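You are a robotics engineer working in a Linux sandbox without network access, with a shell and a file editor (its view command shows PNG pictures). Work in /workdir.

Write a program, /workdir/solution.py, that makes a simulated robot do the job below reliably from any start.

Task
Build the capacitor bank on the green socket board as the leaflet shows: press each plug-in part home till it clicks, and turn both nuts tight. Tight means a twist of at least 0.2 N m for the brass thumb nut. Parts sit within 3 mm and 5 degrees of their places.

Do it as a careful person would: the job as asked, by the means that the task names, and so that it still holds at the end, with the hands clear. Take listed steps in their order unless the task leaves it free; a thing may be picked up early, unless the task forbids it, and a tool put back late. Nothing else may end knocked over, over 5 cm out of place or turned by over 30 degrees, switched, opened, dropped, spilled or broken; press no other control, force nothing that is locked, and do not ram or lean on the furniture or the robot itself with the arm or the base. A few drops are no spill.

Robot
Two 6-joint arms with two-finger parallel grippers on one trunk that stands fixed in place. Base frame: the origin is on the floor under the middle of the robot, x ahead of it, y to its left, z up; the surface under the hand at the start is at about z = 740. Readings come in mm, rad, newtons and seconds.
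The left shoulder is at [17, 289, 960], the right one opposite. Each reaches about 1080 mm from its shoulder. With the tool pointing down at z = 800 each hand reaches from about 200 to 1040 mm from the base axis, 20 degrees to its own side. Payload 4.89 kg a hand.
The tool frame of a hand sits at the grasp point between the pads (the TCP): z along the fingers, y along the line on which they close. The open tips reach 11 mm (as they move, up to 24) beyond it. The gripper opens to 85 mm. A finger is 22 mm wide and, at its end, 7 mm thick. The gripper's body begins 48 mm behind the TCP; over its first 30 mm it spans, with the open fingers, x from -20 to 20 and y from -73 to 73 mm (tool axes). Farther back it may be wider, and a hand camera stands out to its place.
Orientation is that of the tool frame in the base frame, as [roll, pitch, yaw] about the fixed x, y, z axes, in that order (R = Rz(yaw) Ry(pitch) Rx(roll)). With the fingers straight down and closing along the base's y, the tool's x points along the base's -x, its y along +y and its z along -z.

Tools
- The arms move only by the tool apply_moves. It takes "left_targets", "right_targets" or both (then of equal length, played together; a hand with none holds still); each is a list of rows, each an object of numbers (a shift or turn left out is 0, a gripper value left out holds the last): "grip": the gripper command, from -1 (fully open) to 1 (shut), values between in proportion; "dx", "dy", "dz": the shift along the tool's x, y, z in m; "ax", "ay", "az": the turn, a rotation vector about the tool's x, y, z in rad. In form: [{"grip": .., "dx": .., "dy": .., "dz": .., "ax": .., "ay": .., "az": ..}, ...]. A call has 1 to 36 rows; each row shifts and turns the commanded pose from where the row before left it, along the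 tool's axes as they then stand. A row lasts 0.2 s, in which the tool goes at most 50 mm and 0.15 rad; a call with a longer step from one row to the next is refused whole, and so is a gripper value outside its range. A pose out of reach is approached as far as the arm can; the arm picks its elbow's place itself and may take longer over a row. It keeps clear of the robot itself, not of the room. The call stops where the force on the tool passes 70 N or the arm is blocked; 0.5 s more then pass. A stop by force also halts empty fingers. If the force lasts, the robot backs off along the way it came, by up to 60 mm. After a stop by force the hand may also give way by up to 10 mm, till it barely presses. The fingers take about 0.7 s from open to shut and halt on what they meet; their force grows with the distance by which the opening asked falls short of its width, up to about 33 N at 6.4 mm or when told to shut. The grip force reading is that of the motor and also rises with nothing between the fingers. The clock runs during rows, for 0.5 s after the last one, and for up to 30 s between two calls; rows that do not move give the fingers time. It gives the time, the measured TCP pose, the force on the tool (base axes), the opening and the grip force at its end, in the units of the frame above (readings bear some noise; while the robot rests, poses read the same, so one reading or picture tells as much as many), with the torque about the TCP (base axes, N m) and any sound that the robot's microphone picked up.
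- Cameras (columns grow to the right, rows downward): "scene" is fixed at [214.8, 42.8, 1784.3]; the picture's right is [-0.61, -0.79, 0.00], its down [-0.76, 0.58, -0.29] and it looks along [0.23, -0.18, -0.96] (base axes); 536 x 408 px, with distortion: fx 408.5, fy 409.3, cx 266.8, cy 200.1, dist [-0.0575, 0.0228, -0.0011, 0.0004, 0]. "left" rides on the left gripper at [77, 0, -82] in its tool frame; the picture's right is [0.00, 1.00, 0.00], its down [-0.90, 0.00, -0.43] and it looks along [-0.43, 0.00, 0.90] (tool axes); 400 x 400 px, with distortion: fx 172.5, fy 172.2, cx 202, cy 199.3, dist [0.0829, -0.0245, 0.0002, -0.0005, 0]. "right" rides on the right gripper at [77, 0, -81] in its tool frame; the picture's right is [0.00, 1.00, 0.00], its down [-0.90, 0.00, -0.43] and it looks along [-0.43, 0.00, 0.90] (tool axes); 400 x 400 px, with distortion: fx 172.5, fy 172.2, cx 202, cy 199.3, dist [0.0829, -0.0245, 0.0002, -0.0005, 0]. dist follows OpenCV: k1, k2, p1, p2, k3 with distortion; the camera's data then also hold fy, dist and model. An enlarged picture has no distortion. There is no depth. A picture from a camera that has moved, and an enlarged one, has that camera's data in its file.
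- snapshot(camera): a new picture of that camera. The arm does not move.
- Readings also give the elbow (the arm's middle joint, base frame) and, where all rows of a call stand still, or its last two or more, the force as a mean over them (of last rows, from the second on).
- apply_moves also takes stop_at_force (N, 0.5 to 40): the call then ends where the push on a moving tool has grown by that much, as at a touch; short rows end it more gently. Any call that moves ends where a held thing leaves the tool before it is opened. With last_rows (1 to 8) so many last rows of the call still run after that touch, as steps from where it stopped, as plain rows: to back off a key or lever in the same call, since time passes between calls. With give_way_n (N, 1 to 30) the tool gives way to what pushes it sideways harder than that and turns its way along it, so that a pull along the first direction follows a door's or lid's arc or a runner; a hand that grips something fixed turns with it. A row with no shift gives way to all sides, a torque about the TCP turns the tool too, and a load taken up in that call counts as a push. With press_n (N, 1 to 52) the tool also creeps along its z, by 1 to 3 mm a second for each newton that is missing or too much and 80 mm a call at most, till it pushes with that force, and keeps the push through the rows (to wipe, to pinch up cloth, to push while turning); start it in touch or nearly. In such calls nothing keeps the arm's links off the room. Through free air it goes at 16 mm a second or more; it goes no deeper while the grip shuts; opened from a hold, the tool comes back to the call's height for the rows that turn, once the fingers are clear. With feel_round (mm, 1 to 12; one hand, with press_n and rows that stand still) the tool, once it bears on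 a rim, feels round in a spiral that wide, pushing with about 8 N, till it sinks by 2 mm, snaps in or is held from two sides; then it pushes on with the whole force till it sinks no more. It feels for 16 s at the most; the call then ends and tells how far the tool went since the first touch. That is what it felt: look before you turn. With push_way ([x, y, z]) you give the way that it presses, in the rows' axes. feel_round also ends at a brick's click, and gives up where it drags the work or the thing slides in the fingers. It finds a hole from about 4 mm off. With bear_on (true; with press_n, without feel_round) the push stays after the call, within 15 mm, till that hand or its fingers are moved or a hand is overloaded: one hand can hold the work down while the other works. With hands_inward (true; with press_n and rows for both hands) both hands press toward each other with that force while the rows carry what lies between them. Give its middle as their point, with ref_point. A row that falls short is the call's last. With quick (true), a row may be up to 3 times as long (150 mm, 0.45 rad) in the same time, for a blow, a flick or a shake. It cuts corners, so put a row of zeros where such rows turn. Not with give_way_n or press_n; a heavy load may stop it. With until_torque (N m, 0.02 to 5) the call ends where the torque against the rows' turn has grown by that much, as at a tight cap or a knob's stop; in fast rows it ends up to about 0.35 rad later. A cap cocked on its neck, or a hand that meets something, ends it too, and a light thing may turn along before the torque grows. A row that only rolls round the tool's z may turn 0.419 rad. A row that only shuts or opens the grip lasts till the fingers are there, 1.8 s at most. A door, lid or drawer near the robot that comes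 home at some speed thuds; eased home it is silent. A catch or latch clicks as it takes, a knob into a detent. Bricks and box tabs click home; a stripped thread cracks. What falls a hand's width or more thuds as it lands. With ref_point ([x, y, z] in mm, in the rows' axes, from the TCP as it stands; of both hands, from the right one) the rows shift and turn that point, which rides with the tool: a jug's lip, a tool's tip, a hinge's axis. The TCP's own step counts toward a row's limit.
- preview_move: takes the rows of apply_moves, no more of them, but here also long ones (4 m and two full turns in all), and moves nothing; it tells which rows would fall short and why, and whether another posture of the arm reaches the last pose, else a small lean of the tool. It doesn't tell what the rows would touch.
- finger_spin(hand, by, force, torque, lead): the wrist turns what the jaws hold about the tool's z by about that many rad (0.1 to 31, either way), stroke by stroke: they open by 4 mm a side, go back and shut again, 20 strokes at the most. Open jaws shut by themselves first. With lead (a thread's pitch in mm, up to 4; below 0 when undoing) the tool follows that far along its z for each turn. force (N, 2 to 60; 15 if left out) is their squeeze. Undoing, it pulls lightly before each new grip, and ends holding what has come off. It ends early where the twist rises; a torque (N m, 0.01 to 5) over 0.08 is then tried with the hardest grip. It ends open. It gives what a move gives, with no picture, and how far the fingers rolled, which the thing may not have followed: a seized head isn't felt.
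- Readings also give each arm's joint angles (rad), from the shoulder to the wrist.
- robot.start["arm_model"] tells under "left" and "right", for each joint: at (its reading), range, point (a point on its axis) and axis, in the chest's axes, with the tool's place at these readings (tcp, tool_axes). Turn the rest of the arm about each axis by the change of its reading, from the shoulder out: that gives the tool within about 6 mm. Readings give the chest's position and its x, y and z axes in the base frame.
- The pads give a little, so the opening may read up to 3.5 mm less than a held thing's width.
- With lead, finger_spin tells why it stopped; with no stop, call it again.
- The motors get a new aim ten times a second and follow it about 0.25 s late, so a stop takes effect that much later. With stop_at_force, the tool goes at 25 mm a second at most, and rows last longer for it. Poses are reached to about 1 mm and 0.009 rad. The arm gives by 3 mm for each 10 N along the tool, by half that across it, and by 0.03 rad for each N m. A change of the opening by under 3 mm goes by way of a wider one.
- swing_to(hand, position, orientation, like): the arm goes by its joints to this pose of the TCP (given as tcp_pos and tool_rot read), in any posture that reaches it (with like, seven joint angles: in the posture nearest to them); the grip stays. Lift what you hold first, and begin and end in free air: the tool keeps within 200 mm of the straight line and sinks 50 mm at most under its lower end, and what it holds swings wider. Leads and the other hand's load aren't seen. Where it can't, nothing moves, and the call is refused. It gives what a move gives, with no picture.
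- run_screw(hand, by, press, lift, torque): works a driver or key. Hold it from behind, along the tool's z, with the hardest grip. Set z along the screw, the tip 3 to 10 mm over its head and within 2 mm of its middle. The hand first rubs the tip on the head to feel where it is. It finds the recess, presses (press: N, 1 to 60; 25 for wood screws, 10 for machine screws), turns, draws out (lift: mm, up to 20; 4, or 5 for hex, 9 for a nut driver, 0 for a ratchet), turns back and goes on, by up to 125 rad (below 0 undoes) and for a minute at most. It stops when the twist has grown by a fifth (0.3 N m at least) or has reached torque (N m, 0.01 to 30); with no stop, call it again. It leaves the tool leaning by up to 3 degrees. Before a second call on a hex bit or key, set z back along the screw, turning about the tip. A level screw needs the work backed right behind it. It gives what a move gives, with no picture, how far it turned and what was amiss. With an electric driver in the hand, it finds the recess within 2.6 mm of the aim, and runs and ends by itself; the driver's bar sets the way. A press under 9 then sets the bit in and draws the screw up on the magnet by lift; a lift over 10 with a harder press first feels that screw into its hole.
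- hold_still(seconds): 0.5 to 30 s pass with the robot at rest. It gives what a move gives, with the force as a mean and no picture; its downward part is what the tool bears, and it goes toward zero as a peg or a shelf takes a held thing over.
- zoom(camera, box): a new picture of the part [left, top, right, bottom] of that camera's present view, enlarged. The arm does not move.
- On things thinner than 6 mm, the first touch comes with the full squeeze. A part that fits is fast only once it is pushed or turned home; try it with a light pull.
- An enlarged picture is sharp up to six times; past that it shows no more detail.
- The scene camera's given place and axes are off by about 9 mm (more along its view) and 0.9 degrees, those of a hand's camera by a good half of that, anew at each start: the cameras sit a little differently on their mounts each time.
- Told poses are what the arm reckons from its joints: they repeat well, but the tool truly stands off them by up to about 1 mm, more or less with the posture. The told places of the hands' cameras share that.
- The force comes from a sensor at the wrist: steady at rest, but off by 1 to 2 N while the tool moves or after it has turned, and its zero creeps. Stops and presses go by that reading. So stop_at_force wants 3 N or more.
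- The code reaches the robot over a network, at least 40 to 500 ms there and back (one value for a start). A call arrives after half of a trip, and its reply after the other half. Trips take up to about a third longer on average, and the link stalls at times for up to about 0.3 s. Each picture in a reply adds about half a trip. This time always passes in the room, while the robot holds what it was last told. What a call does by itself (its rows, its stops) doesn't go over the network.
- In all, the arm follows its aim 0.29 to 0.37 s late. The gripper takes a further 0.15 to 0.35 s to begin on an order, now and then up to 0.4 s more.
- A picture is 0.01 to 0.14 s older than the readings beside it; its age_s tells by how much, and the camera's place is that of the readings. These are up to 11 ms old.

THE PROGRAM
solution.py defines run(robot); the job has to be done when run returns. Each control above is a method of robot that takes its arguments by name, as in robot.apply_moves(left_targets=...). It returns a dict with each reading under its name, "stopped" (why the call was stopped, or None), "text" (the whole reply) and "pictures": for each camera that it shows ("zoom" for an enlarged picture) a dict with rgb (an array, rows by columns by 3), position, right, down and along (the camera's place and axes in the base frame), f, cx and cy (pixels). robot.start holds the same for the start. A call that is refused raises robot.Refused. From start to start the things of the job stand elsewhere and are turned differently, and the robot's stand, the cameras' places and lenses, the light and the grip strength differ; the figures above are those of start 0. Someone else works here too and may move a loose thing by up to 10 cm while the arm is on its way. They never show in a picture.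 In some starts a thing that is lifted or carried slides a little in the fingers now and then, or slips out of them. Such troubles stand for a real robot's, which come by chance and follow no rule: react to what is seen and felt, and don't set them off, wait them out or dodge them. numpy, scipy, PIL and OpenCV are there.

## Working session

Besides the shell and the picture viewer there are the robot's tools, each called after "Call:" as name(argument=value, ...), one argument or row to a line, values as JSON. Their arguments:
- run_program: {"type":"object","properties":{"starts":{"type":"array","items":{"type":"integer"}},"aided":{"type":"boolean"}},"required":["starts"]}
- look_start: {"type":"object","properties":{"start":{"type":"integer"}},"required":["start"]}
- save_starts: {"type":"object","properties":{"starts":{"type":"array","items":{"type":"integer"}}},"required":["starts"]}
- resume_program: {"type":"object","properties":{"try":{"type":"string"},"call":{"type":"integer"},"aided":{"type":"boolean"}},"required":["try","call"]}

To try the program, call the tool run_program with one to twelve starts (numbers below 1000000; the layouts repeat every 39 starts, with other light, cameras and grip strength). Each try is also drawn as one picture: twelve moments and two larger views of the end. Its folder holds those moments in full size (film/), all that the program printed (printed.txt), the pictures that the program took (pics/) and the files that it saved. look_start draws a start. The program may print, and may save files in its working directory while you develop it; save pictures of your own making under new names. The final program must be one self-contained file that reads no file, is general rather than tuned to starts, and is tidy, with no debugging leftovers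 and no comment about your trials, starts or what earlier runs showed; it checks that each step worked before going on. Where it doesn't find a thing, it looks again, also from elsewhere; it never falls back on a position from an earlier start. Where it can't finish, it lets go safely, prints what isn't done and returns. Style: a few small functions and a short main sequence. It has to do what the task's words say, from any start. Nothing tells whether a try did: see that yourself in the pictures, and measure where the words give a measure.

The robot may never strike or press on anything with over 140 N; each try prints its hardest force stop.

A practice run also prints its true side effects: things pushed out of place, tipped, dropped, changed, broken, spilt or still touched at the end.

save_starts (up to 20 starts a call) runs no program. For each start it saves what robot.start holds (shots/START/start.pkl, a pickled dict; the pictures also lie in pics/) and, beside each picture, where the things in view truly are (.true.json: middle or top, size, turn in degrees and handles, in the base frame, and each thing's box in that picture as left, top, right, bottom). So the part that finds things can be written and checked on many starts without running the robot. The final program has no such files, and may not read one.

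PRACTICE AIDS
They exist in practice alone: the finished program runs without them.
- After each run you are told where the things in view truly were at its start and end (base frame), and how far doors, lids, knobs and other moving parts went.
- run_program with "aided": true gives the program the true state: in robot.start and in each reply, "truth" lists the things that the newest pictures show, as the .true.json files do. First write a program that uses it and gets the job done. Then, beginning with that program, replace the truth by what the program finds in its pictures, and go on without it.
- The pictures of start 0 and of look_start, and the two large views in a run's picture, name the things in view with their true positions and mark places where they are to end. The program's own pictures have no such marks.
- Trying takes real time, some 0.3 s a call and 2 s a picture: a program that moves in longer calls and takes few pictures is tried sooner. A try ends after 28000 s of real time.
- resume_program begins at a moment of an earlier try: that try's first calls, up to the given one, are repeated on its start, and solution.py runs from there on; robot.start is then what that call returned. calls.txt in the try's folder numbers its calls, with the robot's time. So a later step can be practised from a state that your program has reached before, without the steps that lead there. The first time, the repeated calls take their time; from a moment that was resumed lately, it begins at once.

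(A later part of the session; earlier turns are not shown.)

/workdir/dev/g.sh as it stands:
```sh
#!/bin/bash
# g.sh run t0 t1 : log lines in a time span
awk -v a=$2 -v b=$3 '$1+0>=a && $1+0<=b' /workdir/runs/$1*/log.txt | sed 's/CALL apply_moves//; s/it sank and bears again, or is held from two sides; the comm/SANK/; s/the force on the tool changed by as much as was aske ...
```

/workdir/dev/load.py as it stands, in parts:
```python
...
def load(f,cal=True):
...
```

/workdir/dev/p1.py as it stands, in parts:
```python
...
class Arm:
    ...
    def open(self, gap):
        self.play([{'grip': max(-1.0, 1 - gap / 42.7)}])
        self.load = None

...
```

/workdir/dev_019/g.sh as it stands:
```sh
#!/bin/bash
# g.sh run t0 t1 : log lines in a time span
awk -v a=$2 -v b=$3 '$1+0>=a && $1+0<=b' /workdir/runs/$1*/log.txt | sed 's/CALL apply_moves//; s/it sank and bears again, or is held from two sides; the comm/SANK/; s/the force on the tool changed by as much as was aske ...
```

Call:
run_program(
  starts=[53,79,2,3,4,9,11,16,19,20,21,22],
  aided=true,
)

```text
start 53: the program ran to its end; ended at 1214 s after 511 calls; force stops 0; side effects: chain chart was pushed out of place; picture: runs/022_start53/film.png
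truly, at the start (base frame, mm): red clamp bar middle [538.0, -58.0, 755.0], turned -93.0 degrees; yellow tank capacitor middle [375.0, 55.0, 750.0], turned -112.0 degrees; yellow tank capacitor middle [590.0, 159.0, 767.0], turned -92.0 degrees; yellow tank capacitor middle [456.0, 108.0, 750.0], turned -158.0 degrees; yellow tank capacitor middle [754.0, -48.0, 750.0], turned -88.0 degrees; yellow tank capacitor middle [634.0, 144.0, 755.0], turned -2.0 degrees; yellow tank capacitor middle [671.0, 224.0, 750.0], turned -12.0 degrees; blue current sensor middle [615.0, -422.0, 748.0], turned -180.0 degrees; white bleeder resistor middle [539.0, -230.0, 753.0], turned -68.0 degrees; brass thumb nut middle [594.0, -246.0, 749.0], turned -52.0 degrees; brass thumb nut middle [767.0, -176.0, 749.0], turned -27.0 degrees; antistatic pad middle [702.0, -296.0, 747.0], turned -90.0 degrees; socket board middle [650.0, -70.0, 778.0], turned -90.0 degrees; bar rest middle [538.0, -58.0, 745.0], turned -93.0 degrees; yellow patch plug middle [690.0, -481.0, 747.0], turned -90.0 degrees; antistatic pad middle [591.0, 159.0, 747.0], turned -91.0 degrees
truly, at the end (base frame, mm): red clamp bar middle [668.0, -71.0, 800.0], turned -89.0 degrees; yellow tank capacitor middle [668.0, -56.0, 774.0], turned -89.0 degrees; yellow tank capacitor middle [669.0, -112.0, 774.0], turned -89.0 degrees; yellow tank capacitor middle [667.0, 0.0, 774.0], turned -89.0 degrees; yellow tank capacitor middle [668.0, -28.0, 774.0], turned -89.0 degrees; yellow tank capacitor middle [669.0, -140.0, 774.0], turned -89.0 degrees; yellow tank capacitor middle [669.0, -84.0, 775.0], turned -89.0 degrees; blue current sensor middle [610.0, -18.0, 776.0], turned -89.0 degrees; white bleeder resistor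 middle [611.0, -123.0, 767.0], turned -89.0 degrees; brass thumb nut middle [667.0, 32.0, 814.0], turned -81.0 degrees; brass thumb nut middle [670.0, -172.0, 814.0], turned -10.0 degrees; yellow patch lead middle [576.0, -514.0, 743.0]; yellow patch plug middle [690.0, -481.0, 747.0], turned -90.0 degrees; orange patch lead middle [576.0, -632.0, 743.0]; antistatic pad middle [702.0, -296.0, 747.0], turned -90.0 degrees; antistatic pad middle [591.0, 159.0, 747.0], turned -91.0 degrees
Trouble: the capacitor needs a better grip.
Trouble: the thumb nut is no longer where it was.
Trouble: no thumb nut could be lifted.
The capacitor bank is built.

start 79: the program ran to its end; ended at 1367 s after 495 calls; force stops 0; side effects: none; picture: runs/022_start79/film.png
truly, at the start (base frame, mm): red clamp bar middle [483.0, -78.0, 755.0], turned -81.0 degrees; yellow tank capacitor middle [363.0, 156.0, 750.0], turned 124.0 degrees; yellow tank capacitor middle [440.0, 64.0, 750.0], turned -93.0 degrees; yellow tank capacitor middle [354.0, 87.0, 750.0], turned -23.0 degrees; yellow tank capacitor middle [317.0, 199.0, 750.0], turned -72.0 degrees; yellow tank capacitor middle [732.0, 295.0, 750.0], turned -46.0 degrees; yellow tank capacitor middle [707.0, 142.0, 750.0], turned 165.0 degrees; blue current sensor middle [704.0, 13.0, 748.0], turned -177.0 degrees; white bleeder resistor middle [566.0, -261.0, 753.0], turned 141.0 degrees; brass thumb nut middle [782.0, -192.0, 749.0], turned -73.0 degrees; brass thumb nut middle [762.0, -260.0, 749.0], turned 77.0 degrees; antistatic pad middle [652.0, -246.0, 747.0], turned -90.0 degrees; antistatic pad middle [545.0, 208.0, 747.0], turned -90.0 degrees; yellow patch plug middle [640.0, -431.0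, 747.0], turned -90.0 degrees; antistatic pad middle [648.0, 210.0, 747.0], turned -94.0 degrees; small parts carton middle [825.0, -308.0, 785.0], turned -90.0 degrees
truly, at the end (base frame, mm): red clamp bar middle [620.0, -21.0, 800.0], turned -90.0 degrees; yellow tank capacitor middle [619.0, -34.0, 774.0], turned -90.0 degrees; yellow tank capacitor middle [620.0, -90.0, 774.0], turned -90.0 degrees; yellow tank capacitor middle [619.0, -62.0, 774.0], turned -90.0 degrees; yellow tank capacitor middle [619.0, -6.0, 774.0], turned 90.0 degrees; yellow tank capacitor middle [619.0, 22.0, 774.0], turned 90.0 degrees; yellow tank capacitor middle [619.0, 50.0, 774.0], turned 90.0 degrees; blue current sensor middle [561.0, 32.0, 776.0], turned -90.0 degrees; white bleeder resistor middle [561.0, -72.0, 767.0], turned 90.0 degrees; brass thumb nut middle [619.0, 82.0, 814.0], turned 172.0 degrees; brass thumb nut middle [620.0, -122.0, 814.0], turned 66.0 degrees; yellow patch lead middle [526.0, -464.0, 743.0]; yellow patch plug middle [640.0, -431.0, 747.0], turned -90.0 degrees; orange patch lead middle [526.0, -582.0, 743.0]; antistatic pad middle [545.0, 208.0, 747.0], turned -90.0 degrees; yellow patch plug middle [640.0, -497.0, 747.0], turned -90.0 degrees
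Trouble: the resistor needs a better grip.
The capacitor bank is built.

start 2: the program ran to its end; ended at 1225 s after 498 calls; force stops 0; side effects: none; picture: runs/022_start2/film.png
truly, at the start (base frame, mm): red clamp bar middle [490.0, 27.0, 755.0], turned -95.0 degrees; yellow tank capacitor middle [419.0, 102.0, 750.0], turned 79.0 degrees; yellow tank capacitor middle [736.0, 22.0, 750.0], turned 90.0 degrees; yellow tank capacitor middle [469.0, 175.0, 750.0], turned -90.0 degrees; yellow tank capacitor middle [389.0, 179.0, 750.0], turned -4.0 degrees; yellow tank capacitor middle [372.0, 233.0, 750.0], turned -69.0 degrees; yellow tank capacitor middle [743.0, 344.0, 750.0], turned 4.0 degrees; blue current sensor middle [712.0, 110.0, 748.0], turned -26.0 degrees; white bleeder resistor middle [555.0, -152.0, 753.0], turned 98.0 degrees; brass thumb nut middle [727.0, -228.0, 749.0], turned -42.0 degrees; brass thumb nut middle [707.0, -86.0, 749.0], turned -125.0 degrees; small parts carton middle [825.0, -342.0, 785.0], turned -88.0 degrees; small parts carton middle [825.0, -258.0, 785.0], turned -90.0 degrees; antistatic pad middle [652.0, 258.0, 747.0], turned -90.0 degrees; yellow patch plug middle [641.0, -381.0, 747.0], turned -90.0 degrees; small parts carton middle [825.0, -342.0, 755.0], turned -93.0 degrees
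truly, at the end (base frame, mm): red clamp bar middle [619.0, 29.0, 800.0], turned -90.0 degrees; yellow tank capacitor middle [619.0, 44.0, 774.0], turned 90.0 degrees; yellow tank capacitor middle [619.0, 100.0, 774.0], turned 90.0 degrees; yellow tank capacitor middle [620.0, 16.0, 775.0], turned 90.0 degrees; yellow tank capacitor middle [620.0, -12.0, 774.0], turned -90.0 degrees; yellow tank capacitor middle [620.0, -40.0, 774.0], turned -90.0 degrees; yellow tank capacitor middle [619.0, 72.0, 774.0], turned 90.0 degrees; blue current sensor middle [561.0, 82.0, 776.0], turned -90.0 degrees; white bleeder resistor middle [562.0, -22.0, 767.0], turned 90.0 degrees; brass thumb nut middle [620.0, -72.0, 814.0], turned -74.0 degrees; brass thumb nut middle [619.0, 132.0, 814.0], turned 174.0 degrees; yellow patch lead middle [526.0, -414.0, 743.0]; orange patch lead middle [526.0, -532.0, 743.0]; antistatic pad middle [545.0, 258.0, 747.0], turned -90.0 degrees; yellow patch plug middle [641.0, -381.0, 747.0], turned -90.0 degrees; yellow patch plug middle [641.0, -447.0, 747.0], turned -90.0 degrees
Trouble: the capacitor is no longer where it was.
Trouble: no capacitor could be lifted.
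The capacitor bank is built.

start 3: the program ran to its end; ended at 1287 s after 516 calls; force stops 0; side effects: none; picture: runs/022_start3/film.png
truly, at the start (base frame, mm): red clamp bar middle [575.0, -97.0, 755.0], turned -102.0 degrees; yellow tank capacitor middle [843.0, 238.0, 750.0], turned -69.0 degrees; yellow tank capacitor middle [473.0, 187.0, 750.0], turned -1.0 degrees; yellow tank capacitor middle [475.0, 56.0, 750.0], turned 96.0 degrees; yellow tank capacitor middle [827.0, 133.0, 750.0], turned 139.0 degrees; yellow tank capacitor middle [588.0, 131.0, 750.0], turned 137.0 degrees; yellow tank capacitor middle [566.0, 292.0, 750.0], turned -96.0 degrees; blue current sensor middle [630.0, -387.0, 748.0], turned 6.0 degrees; white bleeder resistor middle [625.0, -275.0, 753.0], turned -115.0 degrees; brass thumb nut middle [513.0, -273.0, 749.0], turned 60.0 degrees; brass thumb nut middle [835.0, -251.0, 749.0], turned -151.0 degrees; antistatic pad middle [645.0, 208.0, 747.0], turned -90.0 degrees; antistatic pad middle [752.0, 208.0, 747.0], turned -90.0 degrees; bar rest middle [575.0, -97.0, 745.0], turned -102.0 degrees; socket board middle [700.0, -20.0, 778.0], turned -90.0 degrees; antistatic pad middle [752.0, -246.0, 747.0], turned -90.0 degrees
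truly, at the end (base frame, mm): red clamp bar middle [717.0, -20.0, 800.0], turned -89.0 degrees; yellow tank capacitor middle [716.0, -6.0, 774.0], turned -89.0 degrees; yellow tank capacitor middle [717.0, -62.0, 774.0], turned -89.0 degrees; yellow tank capacitor middle [716.0, -34.0, 774.0], turned -89.0 degrees; yellow tank capacitor middle [716.0, 22.0, 774.0], turned -89.0 degrees; yellow tank capacitor middle [717.0, -90.0, 774.0], turned 91.0 degrees; yellow tank capacitor middle [716.0, 50.0, 774.0], turned 91.0 degrees; blue current sensor middle [658.0, 31.0, 776.0], turned -89.0 degrees; white bleeder resistor middle [659.0, -73.0, 767.0], turned -89.0 degrees; brass thumb nut middle [715.0, 82.0, 814.0], turned -11.0 degrees; brass thumb nut middle [718.0, -122.0, 814.0], turned -143.0 degrees; yellow patch lead middle [626.0, -464.0, 743.0]; orange patch lead middle [626.0, -582.0, 743.0]; antistatic pad middle [645.0, 208.0, 747.0], turned -90.0 degrees; yellow patch plug middle [740.0, -431.0, 747.0], turned -90.0 degrees; yellow patch plug middle [740.0, -497.0, 747.0], turned -90.0 degrees
Trouble: the resistor is no longer where it was.
Trouble: no resistor could be lifted.
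The capacitor bank is built.

start 4: the program ran to its end; ended at 1226 s after 451 calls; force stops 0; side effects: none; picture: runs/022_start4/film.png
truly, at the start (base frame, mm): red clamp bar middle [523.0, -179.0, 755.0], turned -84.0 degrees; yellow tank capacitor middle [797.0, 133.0, 750.0], turned -140.0 degrees; yellow tank capacitor middle [451.0, 31.0, 750.0], turned 86.0 degrees; yellow tank capacitor middle [409.0, -100.0, 750.0], turned 14.0 degrees; yellow tank capacitor middle [768.0, 177.0, 750.0], turned -120.0 degrees; yellow tank capacitor middle [692.0, 101.0, 767.0], turned -87.0 degrees; yellow tank capacitor middle [493.0, 153.0, 750.0], turned -93.0 degrees; blue current sensor middle [776.0, -326.0, 748.0], turned 16.0 degrees; white bleeder resistor middle [662.0, -450.0, 753.0], turned 147.0 degrees; brass thumb nut middle [794.0, -485.0, 749.0], turned -75.0 degrees; brass thumb nut middle [546.0, -394.0, 749.0], turned -37.0 degrees; antistatic pad middle [595.0, 108.0, 747.0], turned -90.0 degrees; antistatic pad middle [702.0, -346.0, 747.0], turned -90.0 degrees; antistatic pad middle [692.0, 101.0, 747.0], turned -87.0 degrees; yellow patch plug middle [691.0, -531.0, 747.0], turned -90.0 degrees; bar rest middle [523.0, -179.0, 745.0], turned -84.0 degrees
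truly, at the end (base frame, mm): red clamp bar middle [669.0, -121.0, 800.0], turned -90.0 degrees; yellow tank capacitor middle [670.0, -162.0, 774.0], turned 90.0 degrees; yellow tank capacitor middle [670.0, -78.0, 774.0], turned -90.0 degrees; yellow tank capacitor middle [670.0, -50.0, 774.0], turned 90.0 degrees; yellow tank capacitor middle [670.0, -134.0, 774.0], turned 90.0 degrees; yellow tank capacitor middle [670.0, -190.0, 774.0], turned -90.0 degrees; yellow tank capacitor middle [670.0, -106.0, 775.0], turned 90.0 degrees; blue current sensor middle [612.0, -68.0, 776.0], turned 90.0 degrees; white bleeder resistor middle [612.0, -172.0, 767.0], turned -90.0 degrees; brass thumb nut middle [670.0, -18.0, 814.0], turned -134.0 degrees; brass thumb nut middle [670.0, -222.0, 814.0], turned -39.0 degrees; yellow patch lead middle [577.0, -564.0, 743.0]; bar rest middle [523.0, -179.0, 745.0], turned -84.0 degrees; antistatic pad middle [702.0, -346.0, 747.0], turned -90.0 degrees; yellow patch plug middle [691.0, -531.0, 747.0], turned -90.0 degrees; yellow patch plug middle [691.0, -597.0, 747.0], turned -90.0 degrees
Trouble: the resistor needs a better grip.
The capacitor bank is built.

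start 9: the program ran to its end; ended at 1656 s after 482 calls; force stops 0; side effects: none; picture: runs/022_start9/film.png
truly, at the start (base frame, mm): red clamp bar middle [542.0, 53.0, 755.0], turned -87.0 degrees; yellow tank capacitor middle [437.0, 56.0, 750.0], turned 178.0 degrees; yellow tank capacitor middle [736.0, -3.0, 750.0], turned -168.0 degrees; yellow tank capacitor middle [795.0, 347.0, 750.0], turned -93.0 degrees; yellow tank capacitor middle [855.0, 259.0, 750.0], turned 42.0 degrees; yellow tank capacitor middle [514.0, 288.0, 750.0], turned 120.0 degrees; yellow tank capacitor middle [467.0, 201.0, 750.0], turned 106.0 degrees; blue current sensor middle [628.0, -249.0, 748.0], turned -42.0 degrees; white bleeder resistor middle [415.0, -95.0, 753.0], turned 104.0 degrees; brass thumb nut middle [783.0, 95.0, 749.0], turned 112.0 degrees; brass thumb nut middle [596.0, -141.0, 749.0], turned 134.0 degrees; antistatic pad middle [702.0, -196.0, 747.0], turned -90.0 degrees; antistatic pad middle [702.0, 258.0, 747.0], turned -90.0 degrees; antistatic pad middle [595.0, 258.0, 747.0], turned -90.0 degrees; small parts carton middle [875.0, -258.0, 785.0], turned -90.0 degrees; yellow patch plug middle [690.0, -381.0, 747.0], turned -90.0 degrees
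truly, at the end (base frame, mm): red clamp bar middle [670.0, 29.0, 800.0], turned -90.0 degrees; yellow tank capacitor middle [669.0, 44.0, 774.0], turned -90.0 degrees; yellow tank capacitor middle [669.0, 72.0, 775.0], turned -90.0 degrees; yellow tank capacitor middle [669.0, 16.0, 774.0], turned -90.0 degrees; yellow tank capacitor middle [669.0, 100.0, 774.0], turned -90.0 degrees; yellow tank capacitor middle [669.0, -40.0, 774.0], turned -90.0 degrees; yellow tank capacitor middle [669.0, -12.0, 774.0], turned 90.0 degrees; blue current sensor middle [611.0, 82.0, 776.0], turned -90.0 degrees; white bleeder resistor middle [611.0, -22.0, 767.0], turned 90.0 degrees; brass thumb nut middle [669.0, -72.0, 814.0], turned 121.0 degrees; brass thumb nut middle [669.0, 132.0, 814.0], turned 72.0 degrees; yellow patch lead middle [576.0, -414.0, 743.0]; orange patch lead middle [576.0, -532.0, 743.0]; antistatic pad middle [595.0, 258.0, 747.0], turned -90.0 degrees; yellow patch plug middle [690.0, -381.0, 747.0], turned -90.0 degrees; yellow patch plug middle [690.0, -447.0, 747.0], turned -90.0 degrees
Trouble: the capacitor is no longer where it was.
The capacitor bank is built.

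start 11: the program ran to its end; ended at 1275 s after 717 calls; force stops 0; side effects: none; picture: runs/022_start11/film.png
truly, at the start (base frame, mm): red clamp bar middle [545.0, 24.0, 755.0], turned -89.0 degrees; yellow tank capacitor middle [424.0, 193.0, 750.0], turned -79.0 degrees; yellow tank capacitor middle [469.0, 38.0, 750.0], turned 29.0 degrees; yellow tank capacitor middle [488.0, 157.0, 750.0], turned -108.0 degrees; yellow tank capacitor middle [779.0, 237.0, 750.0], turned -93.0 degrees; yellow tank capacitor middle [835.0, 287.0, 751.0], turned -86.0 degrees; yellow tank capacitor middle [743.0, 87.0, 750.0], turned -13.0 degrees; blue current sensor middle [674.0, -311.0, 748.0], turned 114.0 degrees; white bleeder resistor middle [539.0, -181.0, 753.0], turned 169.0 degrees; brass thumb nut middle [776.0, -191.0, 749.0], turned 43.0 degrees; brass thumb nut middle [604.0, -172.0, 749.0], turned 117.0 degrees; yellow patch plug middle [691.0, -381.0, 747.0], turned -90.0 degrees; antistatic pad middle [702.0, 258.0, 747.0], turned -90.0 degrees; yellow patch lead middle [576.0, -414.0, 743.0]; yellow patch plug middle [691.0, -447.0, 747.0], turned -90.0 degrees; antistatic pad middle [595.0, 258.0, 747.0], turned -90.0 degrees
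truly, at the end (base frame, mm): red clamp bar middle [545.0, 24.0, 755.0], turned -89.0 degrees; yellow tank capacitor middle [670.0, 44.0, 774.0], turned 90.0 degrees; yellow tank capacitor middle [670.0, 72.0, 774.0], turned -90.0 degrees; yellow tank capacitor middle [670.0, 16.0, 774.0], turned -90.0 degrees; yellow tank capacitor middle [670.0, -12.0, 774.0], turned 90.0 degrees; yellow tank capacitor middle [835.0, 287.0, 751.0], turned -86.0 degrees; yellow tank capacitor middle [670.0, 100.0, 774.0], turned -90.0 degrees; blue current sensor middle [674.0, -311.0, 748.0], turned 114.0 degrees; white bleeder resistor middle [539.0, -181.0, 753.0], turned 169.0 degrees; brass thumb nut middle [776.0, -191.0, 749.0], turned 43.0 degrees; brass thumb nut middle [604.0, -172.0, 749.0], turned 117.0 degrees; yellow patch lead middle [576.0, -414.0, 743.0]; orange patch lead middle [576.0, -532.0, 743.0]; antistatic pad middle [595.0, 258.0, 747.0], turned -90.0 degrees; yellow patch plug middle [691.0, -381.0, 747.0], turned -90.0 degrees; yellow patch plug middle [691.0, -447.0, 747.0], turned -90.0 degrees
Trouble: the capacitor is no longer where it was.
Trouble: no capacitor could be lifted.
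Trouble: no capacitor could be lifted.
Trouble: no capacitor could be lifted.
Trouble: no capacitor could be lifted.
Trouble: no capacitor could be lifted.
Trouble: no capacitor could be lifted.
Trouble: no capacitor could be lifted.
Trouble: no capacitor could be lifted.
Trouble: no capacitor could be lifted.
Trouble: no capacitor could be lifted.
Trouble: no capacitor could be lifted.
Trouble: no capacitor could be lifted.
Trouble: no capacitor could be lifted.
Trouble: no capacitor could be lifted.
Trouble: no capacitor could be lifted.
Trouble: no capacitor could be lifted.
Not fitted: capacitor, sensor, resistor, clamp bar, thumb nut, thumb nut

start 16: the program ran to its end; ended at 1851 s after 469 calls; force stops 0; side effects: none; picture: runs/022_start16/film.png
truly, at the start (base frame, mm): red clamp bar middle [462.0, -19.0, 755.0], turned -88.0 degrees; yellow tank capacitor middle [369.0, 183.0, 750.0], turned -36.0 degrees; yellow tank capacitor middle [428.0, 151.0, 750.0], turned -160.0 degrees; yellow tank capacitor middle [352.0, -33.0, 750.0], turned 122.0 degrees; yellow tank capacitor middle [699.0, 189.0, 750.0], turned -139.0 degrees; yellow tank capacitor middle [706.0, 65.0, 750.0], turned 39.0 degrees; yellow tank capacitor middle [813.0, 278.0, 750.0], turned 122.0 degrees; blue current sensor middle [715.0, -64.0, 748.0], turned -141.0 degrees; white bleeder resistor middle [334.0, -133.0, 753.0], turned -70.0 degrees; brass thumb nut middle [378.0, -279.0, 749.0], turned -8.0 degrees; brass thumb nut middle [578.0, -248.0, 749.0], turned -144.0 degrees; antistatic pad middle [652.0, -246.0, 747.0], turned -90.0 degrees; bar rest middle [462.0, -19.0, 745.0], turned -88.0 degrees; socket board middle [600.0, -20.0, 778.0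], turned -90.0 degrees; yellow patch plug middle [640.0, -431.0, 747.0], turned -90.0 degrees; yellow patch lead middle [526.0, -464.0, 743.0]
truly, at the end (base frame, mm): red clamp bar middle [616.0, -21.0, 800.0], turned -90.0 degrees; yellow tank capacitor middle [618.0, -34.0, 774.0], turned 90.0 degrees; yellow tank capacitor middle [618.0, -62.0, 774.0], turned 90.0 degrees; yellow tank capacitor middle [617.0, 22.0, 774.0], turned -90.0 degrees; yellow tank capacitor middle [617.0, -90.0, 774.0], turned -90.0 degrees; yellow tank capacitor middle [617.0, -6.0, 774.0], turned 90.0 degrees; yellow tank capacitor middle [617.0, 50.0, 774.0], turned -90.0 degrees; blue current sensor middle [559.0, 32.0, 776.0], turned 90.0 degrees; white bleeder resistor middle [559.0, -72.0, 767.0], turned -90.0 degrees; brass thumb nut middle [617.0, 82.0, 814.0], turned -46.0 degrees; brass thumb nut middle [617.0, -122.0, 814.0], turned -158.0 degrees; yellow patch lead middle [526.0, -464.0, 743.0]; yellow patch plug middle [640.0, -431.0, 747.0], turned -90.0 degrees; orange patch lead middle [526.0, -582.0, 743.0]; antistatic pad middle [545.0, 208.0, 747.0], turned -90.0 degrees; yellow patch plug middle [640.0, -497.0, 747.0], turned -90.0 degrees
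Trouble: the thumb nut does not get tight.
The capacitor bank is built.

start 19: the program ran to its end; ended at 1109 s after 449 calls; force stops 0; side effects: none; picture: runs/022_start19/film.png
truly, at the start (base frame, mm): red clamp bar middle [530.0, 98.0, 755.0], turned -90.0 degrees; yellow tank capacitor middle [527.0, 278.0, 750.0], turned 152.0 degrees; yellow tank capacitor middle [509.0, 371.0, 750.0], turned 180.0 degrees; yellow tank capacitor middle [521.0, -136.0, 750.0], turned -149.0 degrees; yellow tank capacitor middle [817.0, 359.0, 750.0], turned -17.0 degrees; yellow tank capacitor middle [453.0, 161.0, 750.0], turned -58.0 degrees; yellow tank capacitor middle [759.0, 59.0, 750.0], turned -24.0 degrees; blue current sensor middle [742.0, -52.0, 748.0], turned 49.0 degrees; white bleeder resistor middle [561.0, -175.0, 753.0], turned -169.0 degrees; brass thumb nut middle [784.0, -192.0, 749.0], turned 151.0 degrees; brass thumb nut middle [479.0, -80.0, 749.0], turned 141.0 degrees; antistatic pad middle [702.0, 308.0, 747.0], turned -90.0 degrees; antistatic pad middle [595.0, 308.0, 747.0], turned -90.0 degrees; antistatic pad middle [702.0, -146.0, 747.0], turned -90.0 degrees; yellow patch lead middle [576.0, -364.0, 743.0]; yellow patch plug middle [690.0, -331.0, 747.0], turned -90.0 degrees
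truly, at the end (base frame, mm): red clamp bar middle [670.0, 80.0, 800.0], turned -90.0 degrees; yellow tank capacitor middle [669.0, 122.0, 775.0], turned 90.0 degrees; yellow tank capacitor middle [670.0, 66.0, 775.0], turned 90.0 degrees; yellow tank capacitor middle [670.0, 10.0, 774.0], turned 90.0 degrees; yellow tank capacitor middle [669.0, 150.0, 775.0], turned 90.0 degrees; yellow tank capacitor middle [670.0, 38.0, 774.0], turned -90.0 degrees; yellow tank capacitor middle [669.0, 94.0, 775.0], turned -90.0 degrees; blue current sensor middle [611.0, 131.0, 776.0], turned 90.0 degrees; white bleeder resistor middle [611.0, 28.0, 767.0], turned -90.0 degrees; brass thumb nut middle [669.0, 182.0, 814.0], turned 128.0 degrees; brass thumb nut middle [670.0, -22.0, 814.0], turned 113.0 degrees; yellow patch lead middle [576.0, -364.0, 743.0]; orange patch lead middle [576.0, -482.0, 743.0]; antistatic pad middle [595.0, 308.0, 747.0], turned -90.0 degrees; yellow patch plug middle [690.0, -397.0, 747.0], turned -90.0 degrees; orange patch plug middle [690.0, -449.0, 747.0], turned -90.0 degrees
The capacitor bank is built.

start 20: the program ran to its end; ended at 1226 s after 445 calls; force stops 0; side effects: none; picture: runs/022_start20/film.png
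truly, at the start (base frame, mm): red clamp bar middle [543.0, 46.0, 755.0], turned -89.0 degrees; yellow tank capacitor middle [473.0, 101.0, 750.0], turned -170.0 degrees; yellow tank capacitor middle [470.0, 313.0, 750.0], turned -12.0 degrees; yellow tank capacitor middle [451.0, 20.0, 750.0], turned 170.0 degrees; yellow tank capacitor middle [397.0, 197.0, 750.0], turned -45.0 degrees; yellow tank capacitor middle [791.0, 179.0, 750.0], turned -14.0 degrees; yellow tank capacitor middle [792.0, 97.0, 750.0], turned 161.0 degrees; blue current sensor middle [618.0, -206.0, 748.0], turned 123.0 degrees; white bleeder resistor middle [568.0, -309.0, 753.0], turned -115.0 degrees; brass thumb nut middle [504.0, -114.0, 749.0], turned 163.0 degrees; brass thumb nut middle [759.0, -12.0, 749.0], turned 91.0 degrees; antistatic pad middle [702.0, 258.0, 747.0], turned -90.0 degrees; antistatic pad middle [595.0, 258.0, 747.0], turned -90.0 degrees; antistatic pad middle [702.0, -196.0, 747.0], turned -90.0 degrees; yellow patch plug middle [690.0, -381.0, 747.0], turned -90.0 degrees; small parts carton middle [875.0, -258.0, 785.0], turned -90.0 degrees
truly, at the end (base frame, mm): red clamp bar middle [670.0, 30.0, 800.0], turned -90.0 degrees; yellow tank capacitor middle [669.0, -40.0, 774.0], turned 90.0 degrees; yellow tank capacitor middle [670.0, -12.0, 774.0], turned -90.0 degrees; yellow tank capacitor middle [670.0, 16.0, 774.0], turned -90.0 degrees; yellow tank capacitor middle [670.0, 100.0, 774.0], turned 90.0 degrees; yellow tank capacitor middle [670.0, 72.0, 774.0], turned 90.0 degrees; yellow tank capacitor middle [669.0, 44.0, 774.0], turned 90.0 degrees; blue current sensor middle [611.0, 82.0, 776.0], turned -90.0 degrees; white bleeder resistor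 middle [611.0, -22.0, 767.0], turned -90.0 degrees; brass thumb nut middle [669.0, 132.0, 814.0], turned 149.0 degrees; brass thumb nut middle [669.0, -72.0, 814.0], turned 96.0 degrees; yellow patch lead middle [576.0, -414.0, 743.0]; orange patch lead middle [576.0, -532.0, 743.0]; antistatic pad middle [595.0, 258.0, 747.0], turned -90.0 degrees; yellow patch plug middle [690.0, -381.0, 747.0], turned -90.0 degrees; yellow patch plug middle [690.0, -447.0, 747.0], turned -90.0 degrees
The capacitor bank is built.

start 21: the program ran to its end; ended at 1208 s after 454 calls; force stops 0; side effects: none; picture: runs/022_start21/film.png
truly, at the start (base frame, mm): red clamp bar middle [470.0, 36.0, 755.0], turned -82.0 degrees; yellow tank capacitor middle [475.0, 241.0, 750.0], turned 94.0 degrees; yellow tank capacitor middle [602.0, 323.0, 750.0], turned 11.0 degrees; yellow tank capacitor middle [401.0, 216.0, 750.0], turned 15.0 degrees; yellow tank capacitor middle [787.0, 309.0, 750.0], turned -167.0 degrees; yellow tank capacitor middle [347.0, 78.0, 750.0], turned 63.0 degrees; yellow tank capacitor middle [414.0, 304.0, 750.0], turned 33.0 degrees; blue current sensor middle [704.0, -40.0, 748.0], turned 41.0 degrees; white bleeder resistor middle [405.0, -37.0, 753.0], turned 75.0 degrees; brass thumb nut middle [524.0, -201.0, 749.0], turned 115.0 degrees; brass thumb nut middle [744.0, -323.0, 749.0], turned 7.0 degrees; antistatic pad middle [652.0, -196.0, 747.0], turned -90.0 degrees; socket board middle [600.0, 30.0, 778.0], turned -90.0 degrees; bar rest middle [470.0, 36.0, 745.0], turned -82.0 degrees; antistatic pad middle [655.0, 258.0, 747.0], turned -92.0 degrees; yellow patch plug middle [640.0, -381.0, 747.0], turned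 -90.0 degrees
truly, at the end (base frame, mm): red clamp bar middle [618.0, 29.0, 800.0], turned -90.0 degrees; yellow tank capacitor middle [619.0, -40.0, 775.0], turned 90.0 degrees; yellow tank capacitor middle [618.0, 72.0, 774.0], turned 90.0 degrees; yellow tank capacitor middle [618.0, 16.0, 774.0], turned 90.0 degrees; yellow tank capacitor middle [618.0, 100.0, 774.0], turned -90.0 degrees; yellow tank capacitor middle [619.0, 44.0, 774.0], turned -90.0 degrees; yellow tank capacitor middle [619.0, -12.0, 774.0], turned -90.0 degrees; blue current sensor middle [560.0, 81.0, 776.0], turned 90.0 degrees; white bleeder resistor middle [561.0, -23.0, 767.0], turned 90.0 degrees; brass thumb nut middle [618.0, 132.0, 814.0], turned 119.0 degrees; brass thumb nut middle [619.0, -72.0, 814.0], turned -51.0 degrees; yellow patch lead middle [526.0, -414.0, 743.0]; orange patch lead middle [526.0, -532.0, 743.0]; antistatic pad middle [544.0, 258.0, 747.0], turned -90.0 degrees; yellow patch plug middle [640.0, -381.0, 747.0], turned -90.0 degrees; yellow patch plug middle [640.0, -447.0, 747.0], turned -90.0 degrees
The capacitor bank is built.

start 22: the program ran to its end; ended at 1508 s after 510 calls; force stops 0; side effects: none; picture: runs/022_start22/film.png
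truly, at the start (base frame, mm): red clamp bar middle [480.0, -20.0, 755.0], turned -99.0 degrees; yellow tank capacitor middle [335.0, 85.0, 750.0], turned -48.0 degrees; yellow tank capacitor middle [366.0, -78.0, 750.0], turned 148.0 degrees; yellow tank capacitor middle [528.0, 161.0, 767.0], turned -88.0 degrees; yellow tank capacitor middle [428.0, 108.0, 750.0], turned -65.0 degrees; yellow tank capacitor middle [695.0, 111.0, 750.0], turned 120.0 degrees; yellow tank capacitor middle [737.0, 227.0, 750.0], turned -52.0 degrees; blue current sensor middle [724.0, -230.0, 748.0], turned 153.0 degrees; white bleeder resistor middle [719.0, -93.0, 753.0], turned 21.0 degrees; brass thumb nut middle [551.0, -207.0, 749.0], turned 107.0 degrees; brass thumb nut middle [503.0, -259.0, 749.0], turned -118.0 degrees; antistatic pad middle [526.0, 211.0, 747.0], turned -88.0 degrees; antistatic pad middle [652.0, 208.0, 747.0], turned -90.0 degrees; socket board middle [600.0, -20.0, 778.0], turned -90.0 degrees; bar rest middle [480.0, -20.0, 745.0], turned -99.0 degrees; antistatic pad middle [652.0, -246.0, 747.0], turned -90.0 degrees
truly, at the end (base frame, mm): red clamp bar middle [619.0, -21.0, 800.0], turned -90.0 degrees; yellow tank capacitor middle [619.0, 22.0, 774.0], turned -90.0 degrees; yellow tank capacitor middle [619.0, -34.0, 774.0], turned 90.0 degrees; yellow tank capacitor middle [619.0, -90.0, 774.0], turned -90.0 degrees; yellow tank capacitor middle [619.0, -62.0, 775.0], turned 90.0 degrees; yellow tank capacitor middle [618.0, 50.0, 774.0], turned -90.0 degrees; yellow tank capacitor middle [619.0, -6.0, 774.0], turned -90.0 degrees; blue current sensor middle [561.0, 32.0, 776.0], turned 90.0 degrees; white bleeder resistor middle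 [561.0, -72.0, 767.0], turned 90.0 degrees; brass thumb nut middle [619.0, 82.0, 814.0], turned 97.0 degrees; brass thumb nut middle [619.0, -122.0, 814.0], turned -133.0 degrees; yellow patch lead middle [526.0, -464.0, 743.0]; yellow patch plug middle [641.0, -431.0, 747.0], turned -90.0 degrees; orange patch lead middle [527.0, -582.0, 743.0]; antistatic pad middle [526.0, 211.0, 747.0], turned -88.0 degrees; orange patch plug middle [641.0, -549.0, 747.0], turned -90.0 degrees
Trouble: the capacitor is no longer where it was.
The capacitor bank is built.
```

```bash
cd /workdir; dev/g.sh 022_start53 0 2000 190 | grep -v "measure\| plate\|CALL\|SANK\|pick_up ag\|let_go ag\|  [lr] {" | head -90
```

```text
   53 #36 STOCK board [649.7 -69.9 762. ] leaflet [819.7 -36.9] [('bar', 538, -57, 0.89), ('cap', 452, 107, 0.99), ('cap', 753, -52, 0.98), ('cap', 674, 223, 0.97), ('cap', 373, 51, 0.95), (
   84 #44  inspect cap [451.6 107.  748.8] 0.99 [([452.0, 107.0, 750.0], 1.0, 'err [-0.4  0.5 -0.1] tilt 90.0/90')]
   84 #44 PICK cap [451.9 106.9 749.9] sc 1.00 l w42 lean90.0 u15.0 d5.0 a144 tilt 0 play 5 c5.3 -> w42 lean0.0 u0.0 d0.0 a256
  128 #69  done hand_over
  140 #75  set_in True at [-0.3 -0.2  1.2]
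  151 #85  inspect cap [753.3 -51.7 748.8] 0.98 [([753.0, -52.0, 751.0], 0.99, 'err [-1.  -0.4  1.4] tilt 90.0/90')]
  151 #85 PICK cap [753.1 -52.4 751.4] sc 0.99 r w42 lean90.0 u-15.0 d0.0 a96 tilt 0 play 7 c5.6 -> w42 lean0.0 u0.0 d0.0 a256
  197 #109  done hand_over
  211 #116  set_in True at [0.1 0.4 1.6]
  225 #128  inspect cap [372.9  50.8 749.5] 0.98 [([373.0, 51.0, 750.0], 0.98, 'err [-0.7 -0.6 -0.1] tilt 90.0/90')]
  225 #128 PICK cap [372.9  50.7 749.9] sc 0.98 l w32 lean90.0 u0.0 d-3.0 a88 tilt 0 play 7 c5.8 -> w42 lean0.0 u0.0 d-3.0 a180
  269 #154  done hand_over
  281 #160  set_in True at [-0.1  0.8  0.2]
  298 #172  inspect cap [674.  222.7 750.4] 0.97 [([675.0, 223.0, 750.0], 0.97, 'err [ 0.  -0.   0.4] tilt 90.0/90')]
  298 #172 PICK cap [674.9 222.8 750.4] sc 0.97 l w42 lean105.0 u8.0 d-6.0 a64 tilt 15 play 7 c8.1 -> w42 lean0.0 u0.0 d-6.0 a144
  346 #197  done hand_over
  359 #203  set_in True at [ 0.2  0.4 -0.1]
  376 #214  inspect cap [589.4 159.3 770.4] 0.93 [([590.0, 159.0, 771.0], 0.98, 'err [0.1 0.2 0.5] tilt 0.0/0'), ([631.0, 144.0, 758.0], 0.9, 'err [-0.5  0.3  0.2] tilt 47.3/47')]
  376 #214 PICK cap [590.1 159.2 771.5] sc 0.98 l w42 lean0.0 u0.0 d-6.0 a144 tilt 0 play 5 c4.6 -> direct
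  406 #229  set_in True at [ 0.6  0.8 -0.3]
  418 #239  inspect cap [630.6 144.4 757.9] 0.90 [([630.0, 145.0, 759.0], 0.99, 'err [-0.7  0.6  1. ] tilt 47.5/49')]
  418 #239 PICK cap [630.4 144.6 758.7] sc 0.99 l w42 lean45.0 u-8.0 d-3.0 a172 tilt 2 play 5 c8.2 -> aside
  434 #248 TROUBLE in attempt the cap needs a better grip gaps [42, 51]
  447 #254  done lay_aside
  458 #261  occupant None
  466 #266  inspect cap [449.7 -19.9 764. ] 1.00 [([450.0, -21.0, 765.0], 0.99, 'err [0.1 0.3 1.1] tilt 0.0/0')]
  466 #266 PICK cap [450.1 -20.7 765.1] sc 0.99 r w42 lean0.0 u0.0 d5.0 a324 tilt 0 play 7 c2.1 -> direct
  500 #283  set_in True at [-0.1 -0.8 -0.7]
  513 #293  inspect sensor [ 615.1 -417.8  748.9] 0.92 [([615.0, -418.0, 749.0], 0.95, 'err [0.1 0.4 0.5] tilt 90.0/90')]
  513 #293 PICK sensor [ 615.1 -417.6  748.5] sc 0.95 r w34 lean90.0 u8.0 d5.0 a180 tilt 0 play 7 c4.0 -> w16 lean0.0 u0.0 d13.0 a584
  557 #317  done hand_over
  568 #322  set_in True at [ 0.1 -0.5  0.5]
  586 #334  inspect resistor [ 539.3 -230.3  756.5] 0.86 [([538.0, -230.0, 758.0], 0.96, 'err [-0.5 -0.2  0.9] tilt 0.0/0')]
  586 #334 PICK resistor [ 538.5 -230.2  757.9] sc 0.96 r w14 lean0.0 u0.0 d7.0 a308 tilt 0 play 7 c1.9 -> direct
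  615 #350  set_in True at [-0.1  0.4  0.9]
  628 #362  inspect clamp bar [538.  -57.5 753.8] 0.89 [([537.0, -58.0, 755.0], 0.99, 'err [-0.6  0.2 -0. ] tilt 0.0/0')]
  628 #362 PICK clamp bar [537.4 -57.8 755. ] sc 0.99 r w22 lean0.0 u0.0 d3.0 a132 tilt 0 play 7 c3.5 -> direct
  671 #378  set_in True at [-2.   0.9  0.4]
  687 #391  inspect thumb nut [ 767.4 -175.1  747.8] 1.00 [([767.0, -175.0, 748.0], 0.99, 'err [ 0.2  0.6 -0.8] tilt 0.0/0')]
  687 #391 PICK thumb nut [ 767.2 -175.4  748.2] sc 0.99 r w26 lean0.0 u0.0 d3.0 a100 tilt 0 play 7 c4.6 -> direct
  695 #396 TROUBLE in pick_up the thumb nut is no longer where it was gaps [25, 40]
  706 #404  occupant None
  714 #409  inspect thumb nut [ 593.  -246.3  749.6] 0.99 [([593.0, -246.0, 749.0], 0.99, 'err [-0.9  0.   0.1] tilt 0.0/0')]
  714 #409 PICK thumb nut [ 593.1 -246.   749.1] sc 0.99 r w26 lean0.0 u-0.0 d3.0 a100 tilt 0 play 7 c4.6 -> direct
  741 #424  set_in True at [0.4 0.1 5.9]
  922 #428  done tighten
  931 #437  inspect thumb nut [ 767.2 -175.4  748.2] 0.99 []
  937 #442  inspect thumb nut [ 685.6 -481.1  754.8] 0.69 []
  940 #446  inspect thumb nut [ 686.2 -544.8  754.2] 0.69 []
  948 #450  inspect thumb nut [ 909.  -441.6  753.4] 0.58 []
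  956 #455  inspect thumb nut [ 859.8 -340.8  752.9] 0.56 []
  960 #459  inspect thumb nut [ 871.4 -488.1  754.6] 0.52 []
  976 #473 STOCK board [648.  -69.7 762. ] leaflet [820.  -36.7] [('nut', 742, -105, 0.99), ('nut', 685, -484, 0.81), ('nut', 686, -549, 0.8), ('nut', 906, -429, 0.53), ('nut', 866, -423, 0.
  976 #473 TROUBLE in choose no thumb nut could be lifted gaps [85, 85]
  992 #481  occupant None
  997 #486  inspect thumb nut [ 742.1 -104.9  748.1] 0.99 [([742.0, -105.0, 749.0], 0.99, 'err [-1.  -0.  -0.2] tilt 0.0/0')]
  997 #486 PICK thumb nut [ 742.  -105.   748.8] sc 0.99 r w26 lean0.0 u0.0 d3.0 a100 tilt 0 play 3.5 c5.9 -> direct
 1028 #502  set_in True at [0.1 0.2 5.9]
 1207 #506  done tighten
 1214 #511 END real 1863 rss 637
```

View /workdir/runs/022_start53/film.png

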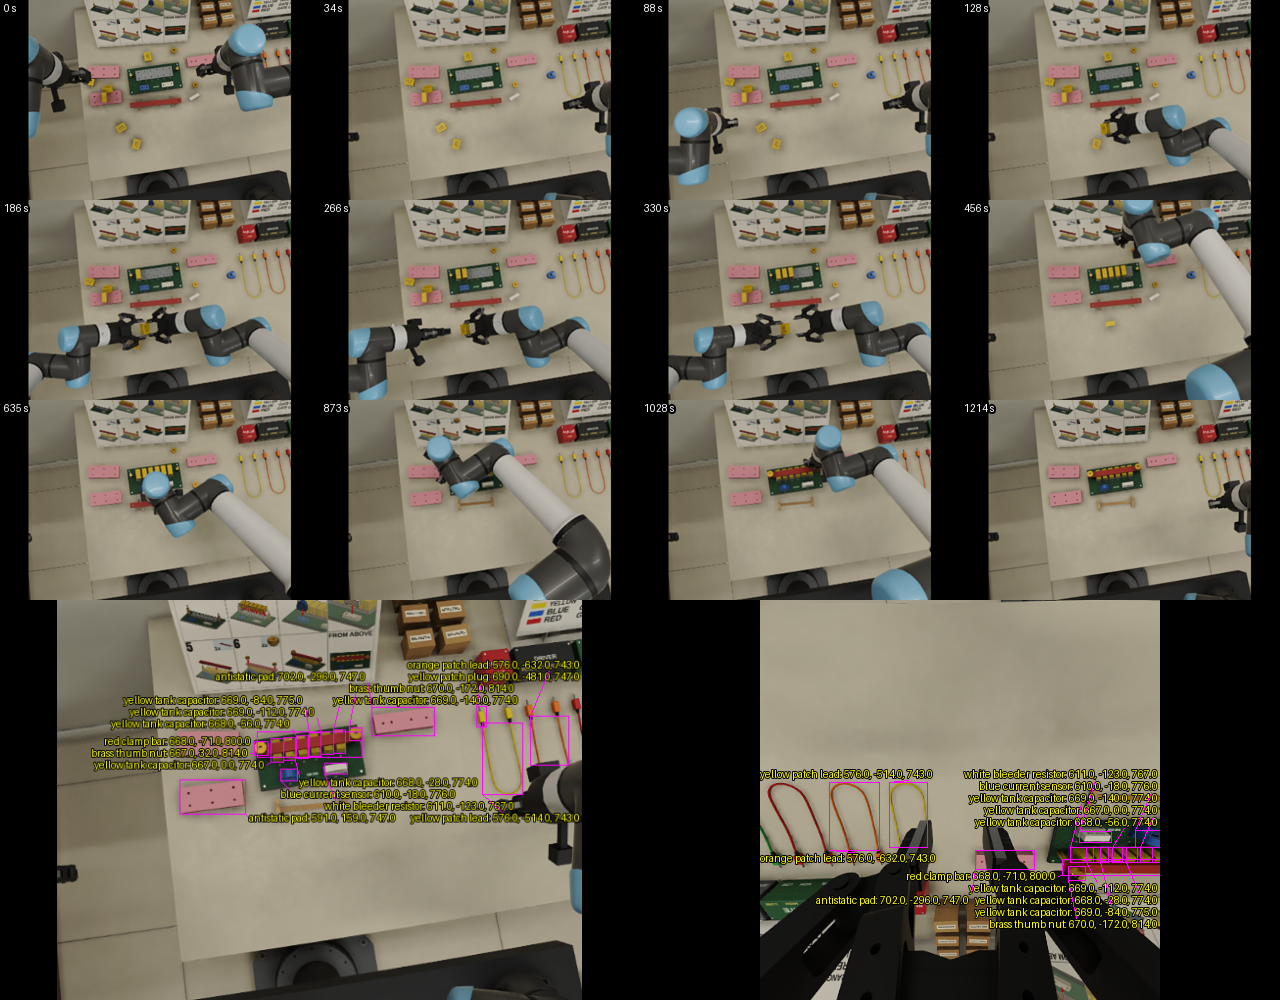

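```bash
cd /workdir; ls runs/022_start53/ runs/022_start53/film; cat > /tmp/t.py <<'EOF'
import pickle,glob,json,numpy as np,collections
names=collections.defaultdict(list)
for f in sorted(glob.glob('/workdir/shots/*/**/*.true.json',recursive=True)):
    d=json.load(open(f)); T=d['things'] if isinstance(d,dict) else d
    b=[t for t in T if 'socket board' in t['name']]
    if not b: continue
    bc=np.array(b[0].get('centre',b[0].get('middle')))
    for t in T:
        c=t.get('centre',t.get('middle'))
        if c is None: continue
        names[t['name']].append(np.r_[np.array(c)-[bc[0],bc[1],740],t.get('size',[0,0,0]),t.get('yaw',0)])
np.set_printoptions(precision=0,suppress=True,linewidth=200)
for n,v in names.items():
    v=np.array(v); print(n,len(v),v.min(0),v.max(0))
EOF
python /tmp/t.py; dev/g.sh 022_start11 380 800 220 | grep -v "measure\| plate\|CALL\|SANK\|pick_up ag\|let_go ag\|  [lr] {" | head -40
```

```text
runs/022_start53/:
calls.txt
film
film.png
log.txt
m.pkl
pics
printed.txt
solution.py

runs/022_start53/film:
00_0s.png
01_34s.png
02_88s.png
03_128s.png
04_186s.png
05_266s.png
06_330s.png
07_456s.png
08_635s.png
09_873s.png
10_1028s.png
11_1214s.png
red clamp bar 57 [-169.  -77.   15.  228.   22.   10. -109.] [-104.   28.   15.  228.   22.   10.  -69.]
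yellow tank capacitor 342 [-283.  -81.   10.   20.   42.   40. -180.] [213. 323.  27.  20.  42.  40. 176.]
blue current sensor 57 [-149. -367.    8.   34.   16.   42. -177.] [124.  95.   8.  34.  16.  42. 161.]
white bleeder resistor 57 [-266. -280.   13.   48.   14.   27. -180.] [208. -67.  13.  48.  14.  27. 159.]
brass thumb nut 114 [-241. -353.    9.   26.   26.   18. -151.] [182.  73.   9.  26.  26.  18. 176.]
antistatic pad 147 [ -74. -226.    7.  136.   44.   15.  -94.] [ 60. 253.   7. 140.  56.  15. -81.]
socket board 57 [  0.   0.  38. 240. 120.  76. -90.] [  0.   0.  38. 240. 120.  76. -90.]
bar rest 42 [-161.  -77.    5.  160.   50.   10. -102.] [-104.   28.    5.  160.   50.   10.  -81.]
yellow patch plug 15 [  40. -411.    7.   14.   14.   47.  -90.] [  40. -411.    7.   14.   14.   47.  -90.]
small parts carton 18 [ 225. -288.   15.   62.   44.   30.  -90.] [ 225. -288.   45.   62.   44.   30.  -88.]
yellow patch lead 6 [ -74. -444.    3.    0.    0.    0.    0.] [ -74. -444.    3.    0.    0.    0.    0.]
  387 #231  inspect cap [831.2 287.  763.8] 1.00 []
  396 #236  inspect cap [783.2 239.  750.2] 0.99 [([783.0, 238.0, 750.0], 1.0, 'err [ 0.2  0.9 -0.2] tilt 90.0/90')]
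  396 #236 PICK cap [783.2 238.2 749.8] sc 1.00 l w42 lean90.0 u-15.0 d0.0 a96 tilt 0 play 7 c5.5 -> w42 lean0.0 u0.0 d0.0 a256
  440 #263  done hand_over
  450 #267  set_in True at [ 0.6 -0.5  2.5]
  467 #278  inspect cap [829.7 287.7 763.4] 0.61 []
  481 #292 STOCK board [650.   30.6 761.5] leaflet [814.   63.6] [('bar', 545, 25, 0.97), ('cap', 835, 284, 0.81), ('sen', 677, -309, 0.96), ('nut', 604, -173, 1.0), ('nut', 685, -383, 0.89), ('nut', 685, -449, 0.86), ('
  481 #292 TROUBLE in choose no cap could be lifted gaps [85, 85]
  509 #300  occupant None
  519 #305  inspect cap [835.3 284.  749.3] 0.81 []
  533 #319 STOCK board [650.   30.6 761.5] leaflet [814.   64.6] [('bar', 545, 24, 0.98), ('cap', 832, 293, 0.6), ('sen', 678, -310, 0.96), ('nut', 603, -172, 0.99), ('nut', 776, -191, 0.98), ('nut', 685, -445, 0.8), ('n
  533 #319 TROUBLE in choose no cap could be lifted gaps [85, 85]
  561 #327  occupant None
  570 #332  inspect cap [831.6 292.5 757.1] 0.60 []
  583 #346 STOCK board [650.   30.6 761.5] leaflet [814.   63.6] [('bar', 545, 24, 0.97), ('cap', 832, 288, 0.89), ('sen', 677, -309, 0.96), ('nut', 776, -191, 1.0), ('nut', 603, -172, 1.0), ('nut', 685, -449, 0.87), ('n
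  583 #346 TROUBLE in choose no cap could be lifted gaps [85, 85]
  612 #354  occupant None
  621 #359  inspect cap [831.6 288.3 763. ] 0.89 []
  634 #373 STOCK board [650.   30.6 761.5] leaflet [814.   63.6] [('bar', 545, 24, 0.97), ('cap', 832, 287, 0.99), ('sen', 678, -308, 0.99), ('nut', 776, -191, 1.0), ('nut', 603, -171, 1.0), ('nut', 687, -381, 0.79), ('n
  634 #373 TROUBLE in choose no cap could be lifted gaps [85, 85]
  661 #382  occupant None
  671 #387  inspect cap [831.6 286.7 763.4] 0.99 []
  685 #401 STOCK board [650.   30.6 761.5] leaflet [814.   63.6] [('bar', 545, 25, 0.98), ('cap', 831, 291, 0.69), ('cap', 677, 117, 0.56), ('sen', 677, -309, 0.95), ('nut', 603, -172, 0.99), ('nut', 685, -449, 0.89), ('
  685 #401 TROUBLE in choose no cap could be lifted gaps [85, 85]
  713 #409  occupant None
  722 #414  inspect cap [831.4 291.1 776.3] 0.69 []
  728 #419  inspect cap [677.3 117.2 762.6] 0.56 []
  741 #433 STOCK board [650.   30.6 761.5] leaflet [814.   63.6] [('bar', 545, 24, 0.98), ('cap', 828, 290, 0.63), ('sen', 678, -309, 0.92), ('nut', 603, -172, 0.99), ('nut', 776, -191, 0.99), ('nut', 685, -444, 0.86), (
  741 #433 TROUBLE in choose no cap could be lifted gaps [85, 85]
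  772 #442  occupant None
  782 #447  inspect cap [827.6 289.8 759.6] 0.63 []
  794 #461 STOCK board [650.   30.6 761.5] leaflet [814.   63.6] [('bar', 545, 24, 0.97), ('cap', 834, 286, 0.88), ('sen', 677, -309, 0.96), ('nut', 776, -191, 1.0), ('nut', 603, -171, 1.0), ('nut', 685, -447, 0.9), ('nu
  794 #461 TROUBLE in choose no cap could be lifted gaps [85, 85]
```

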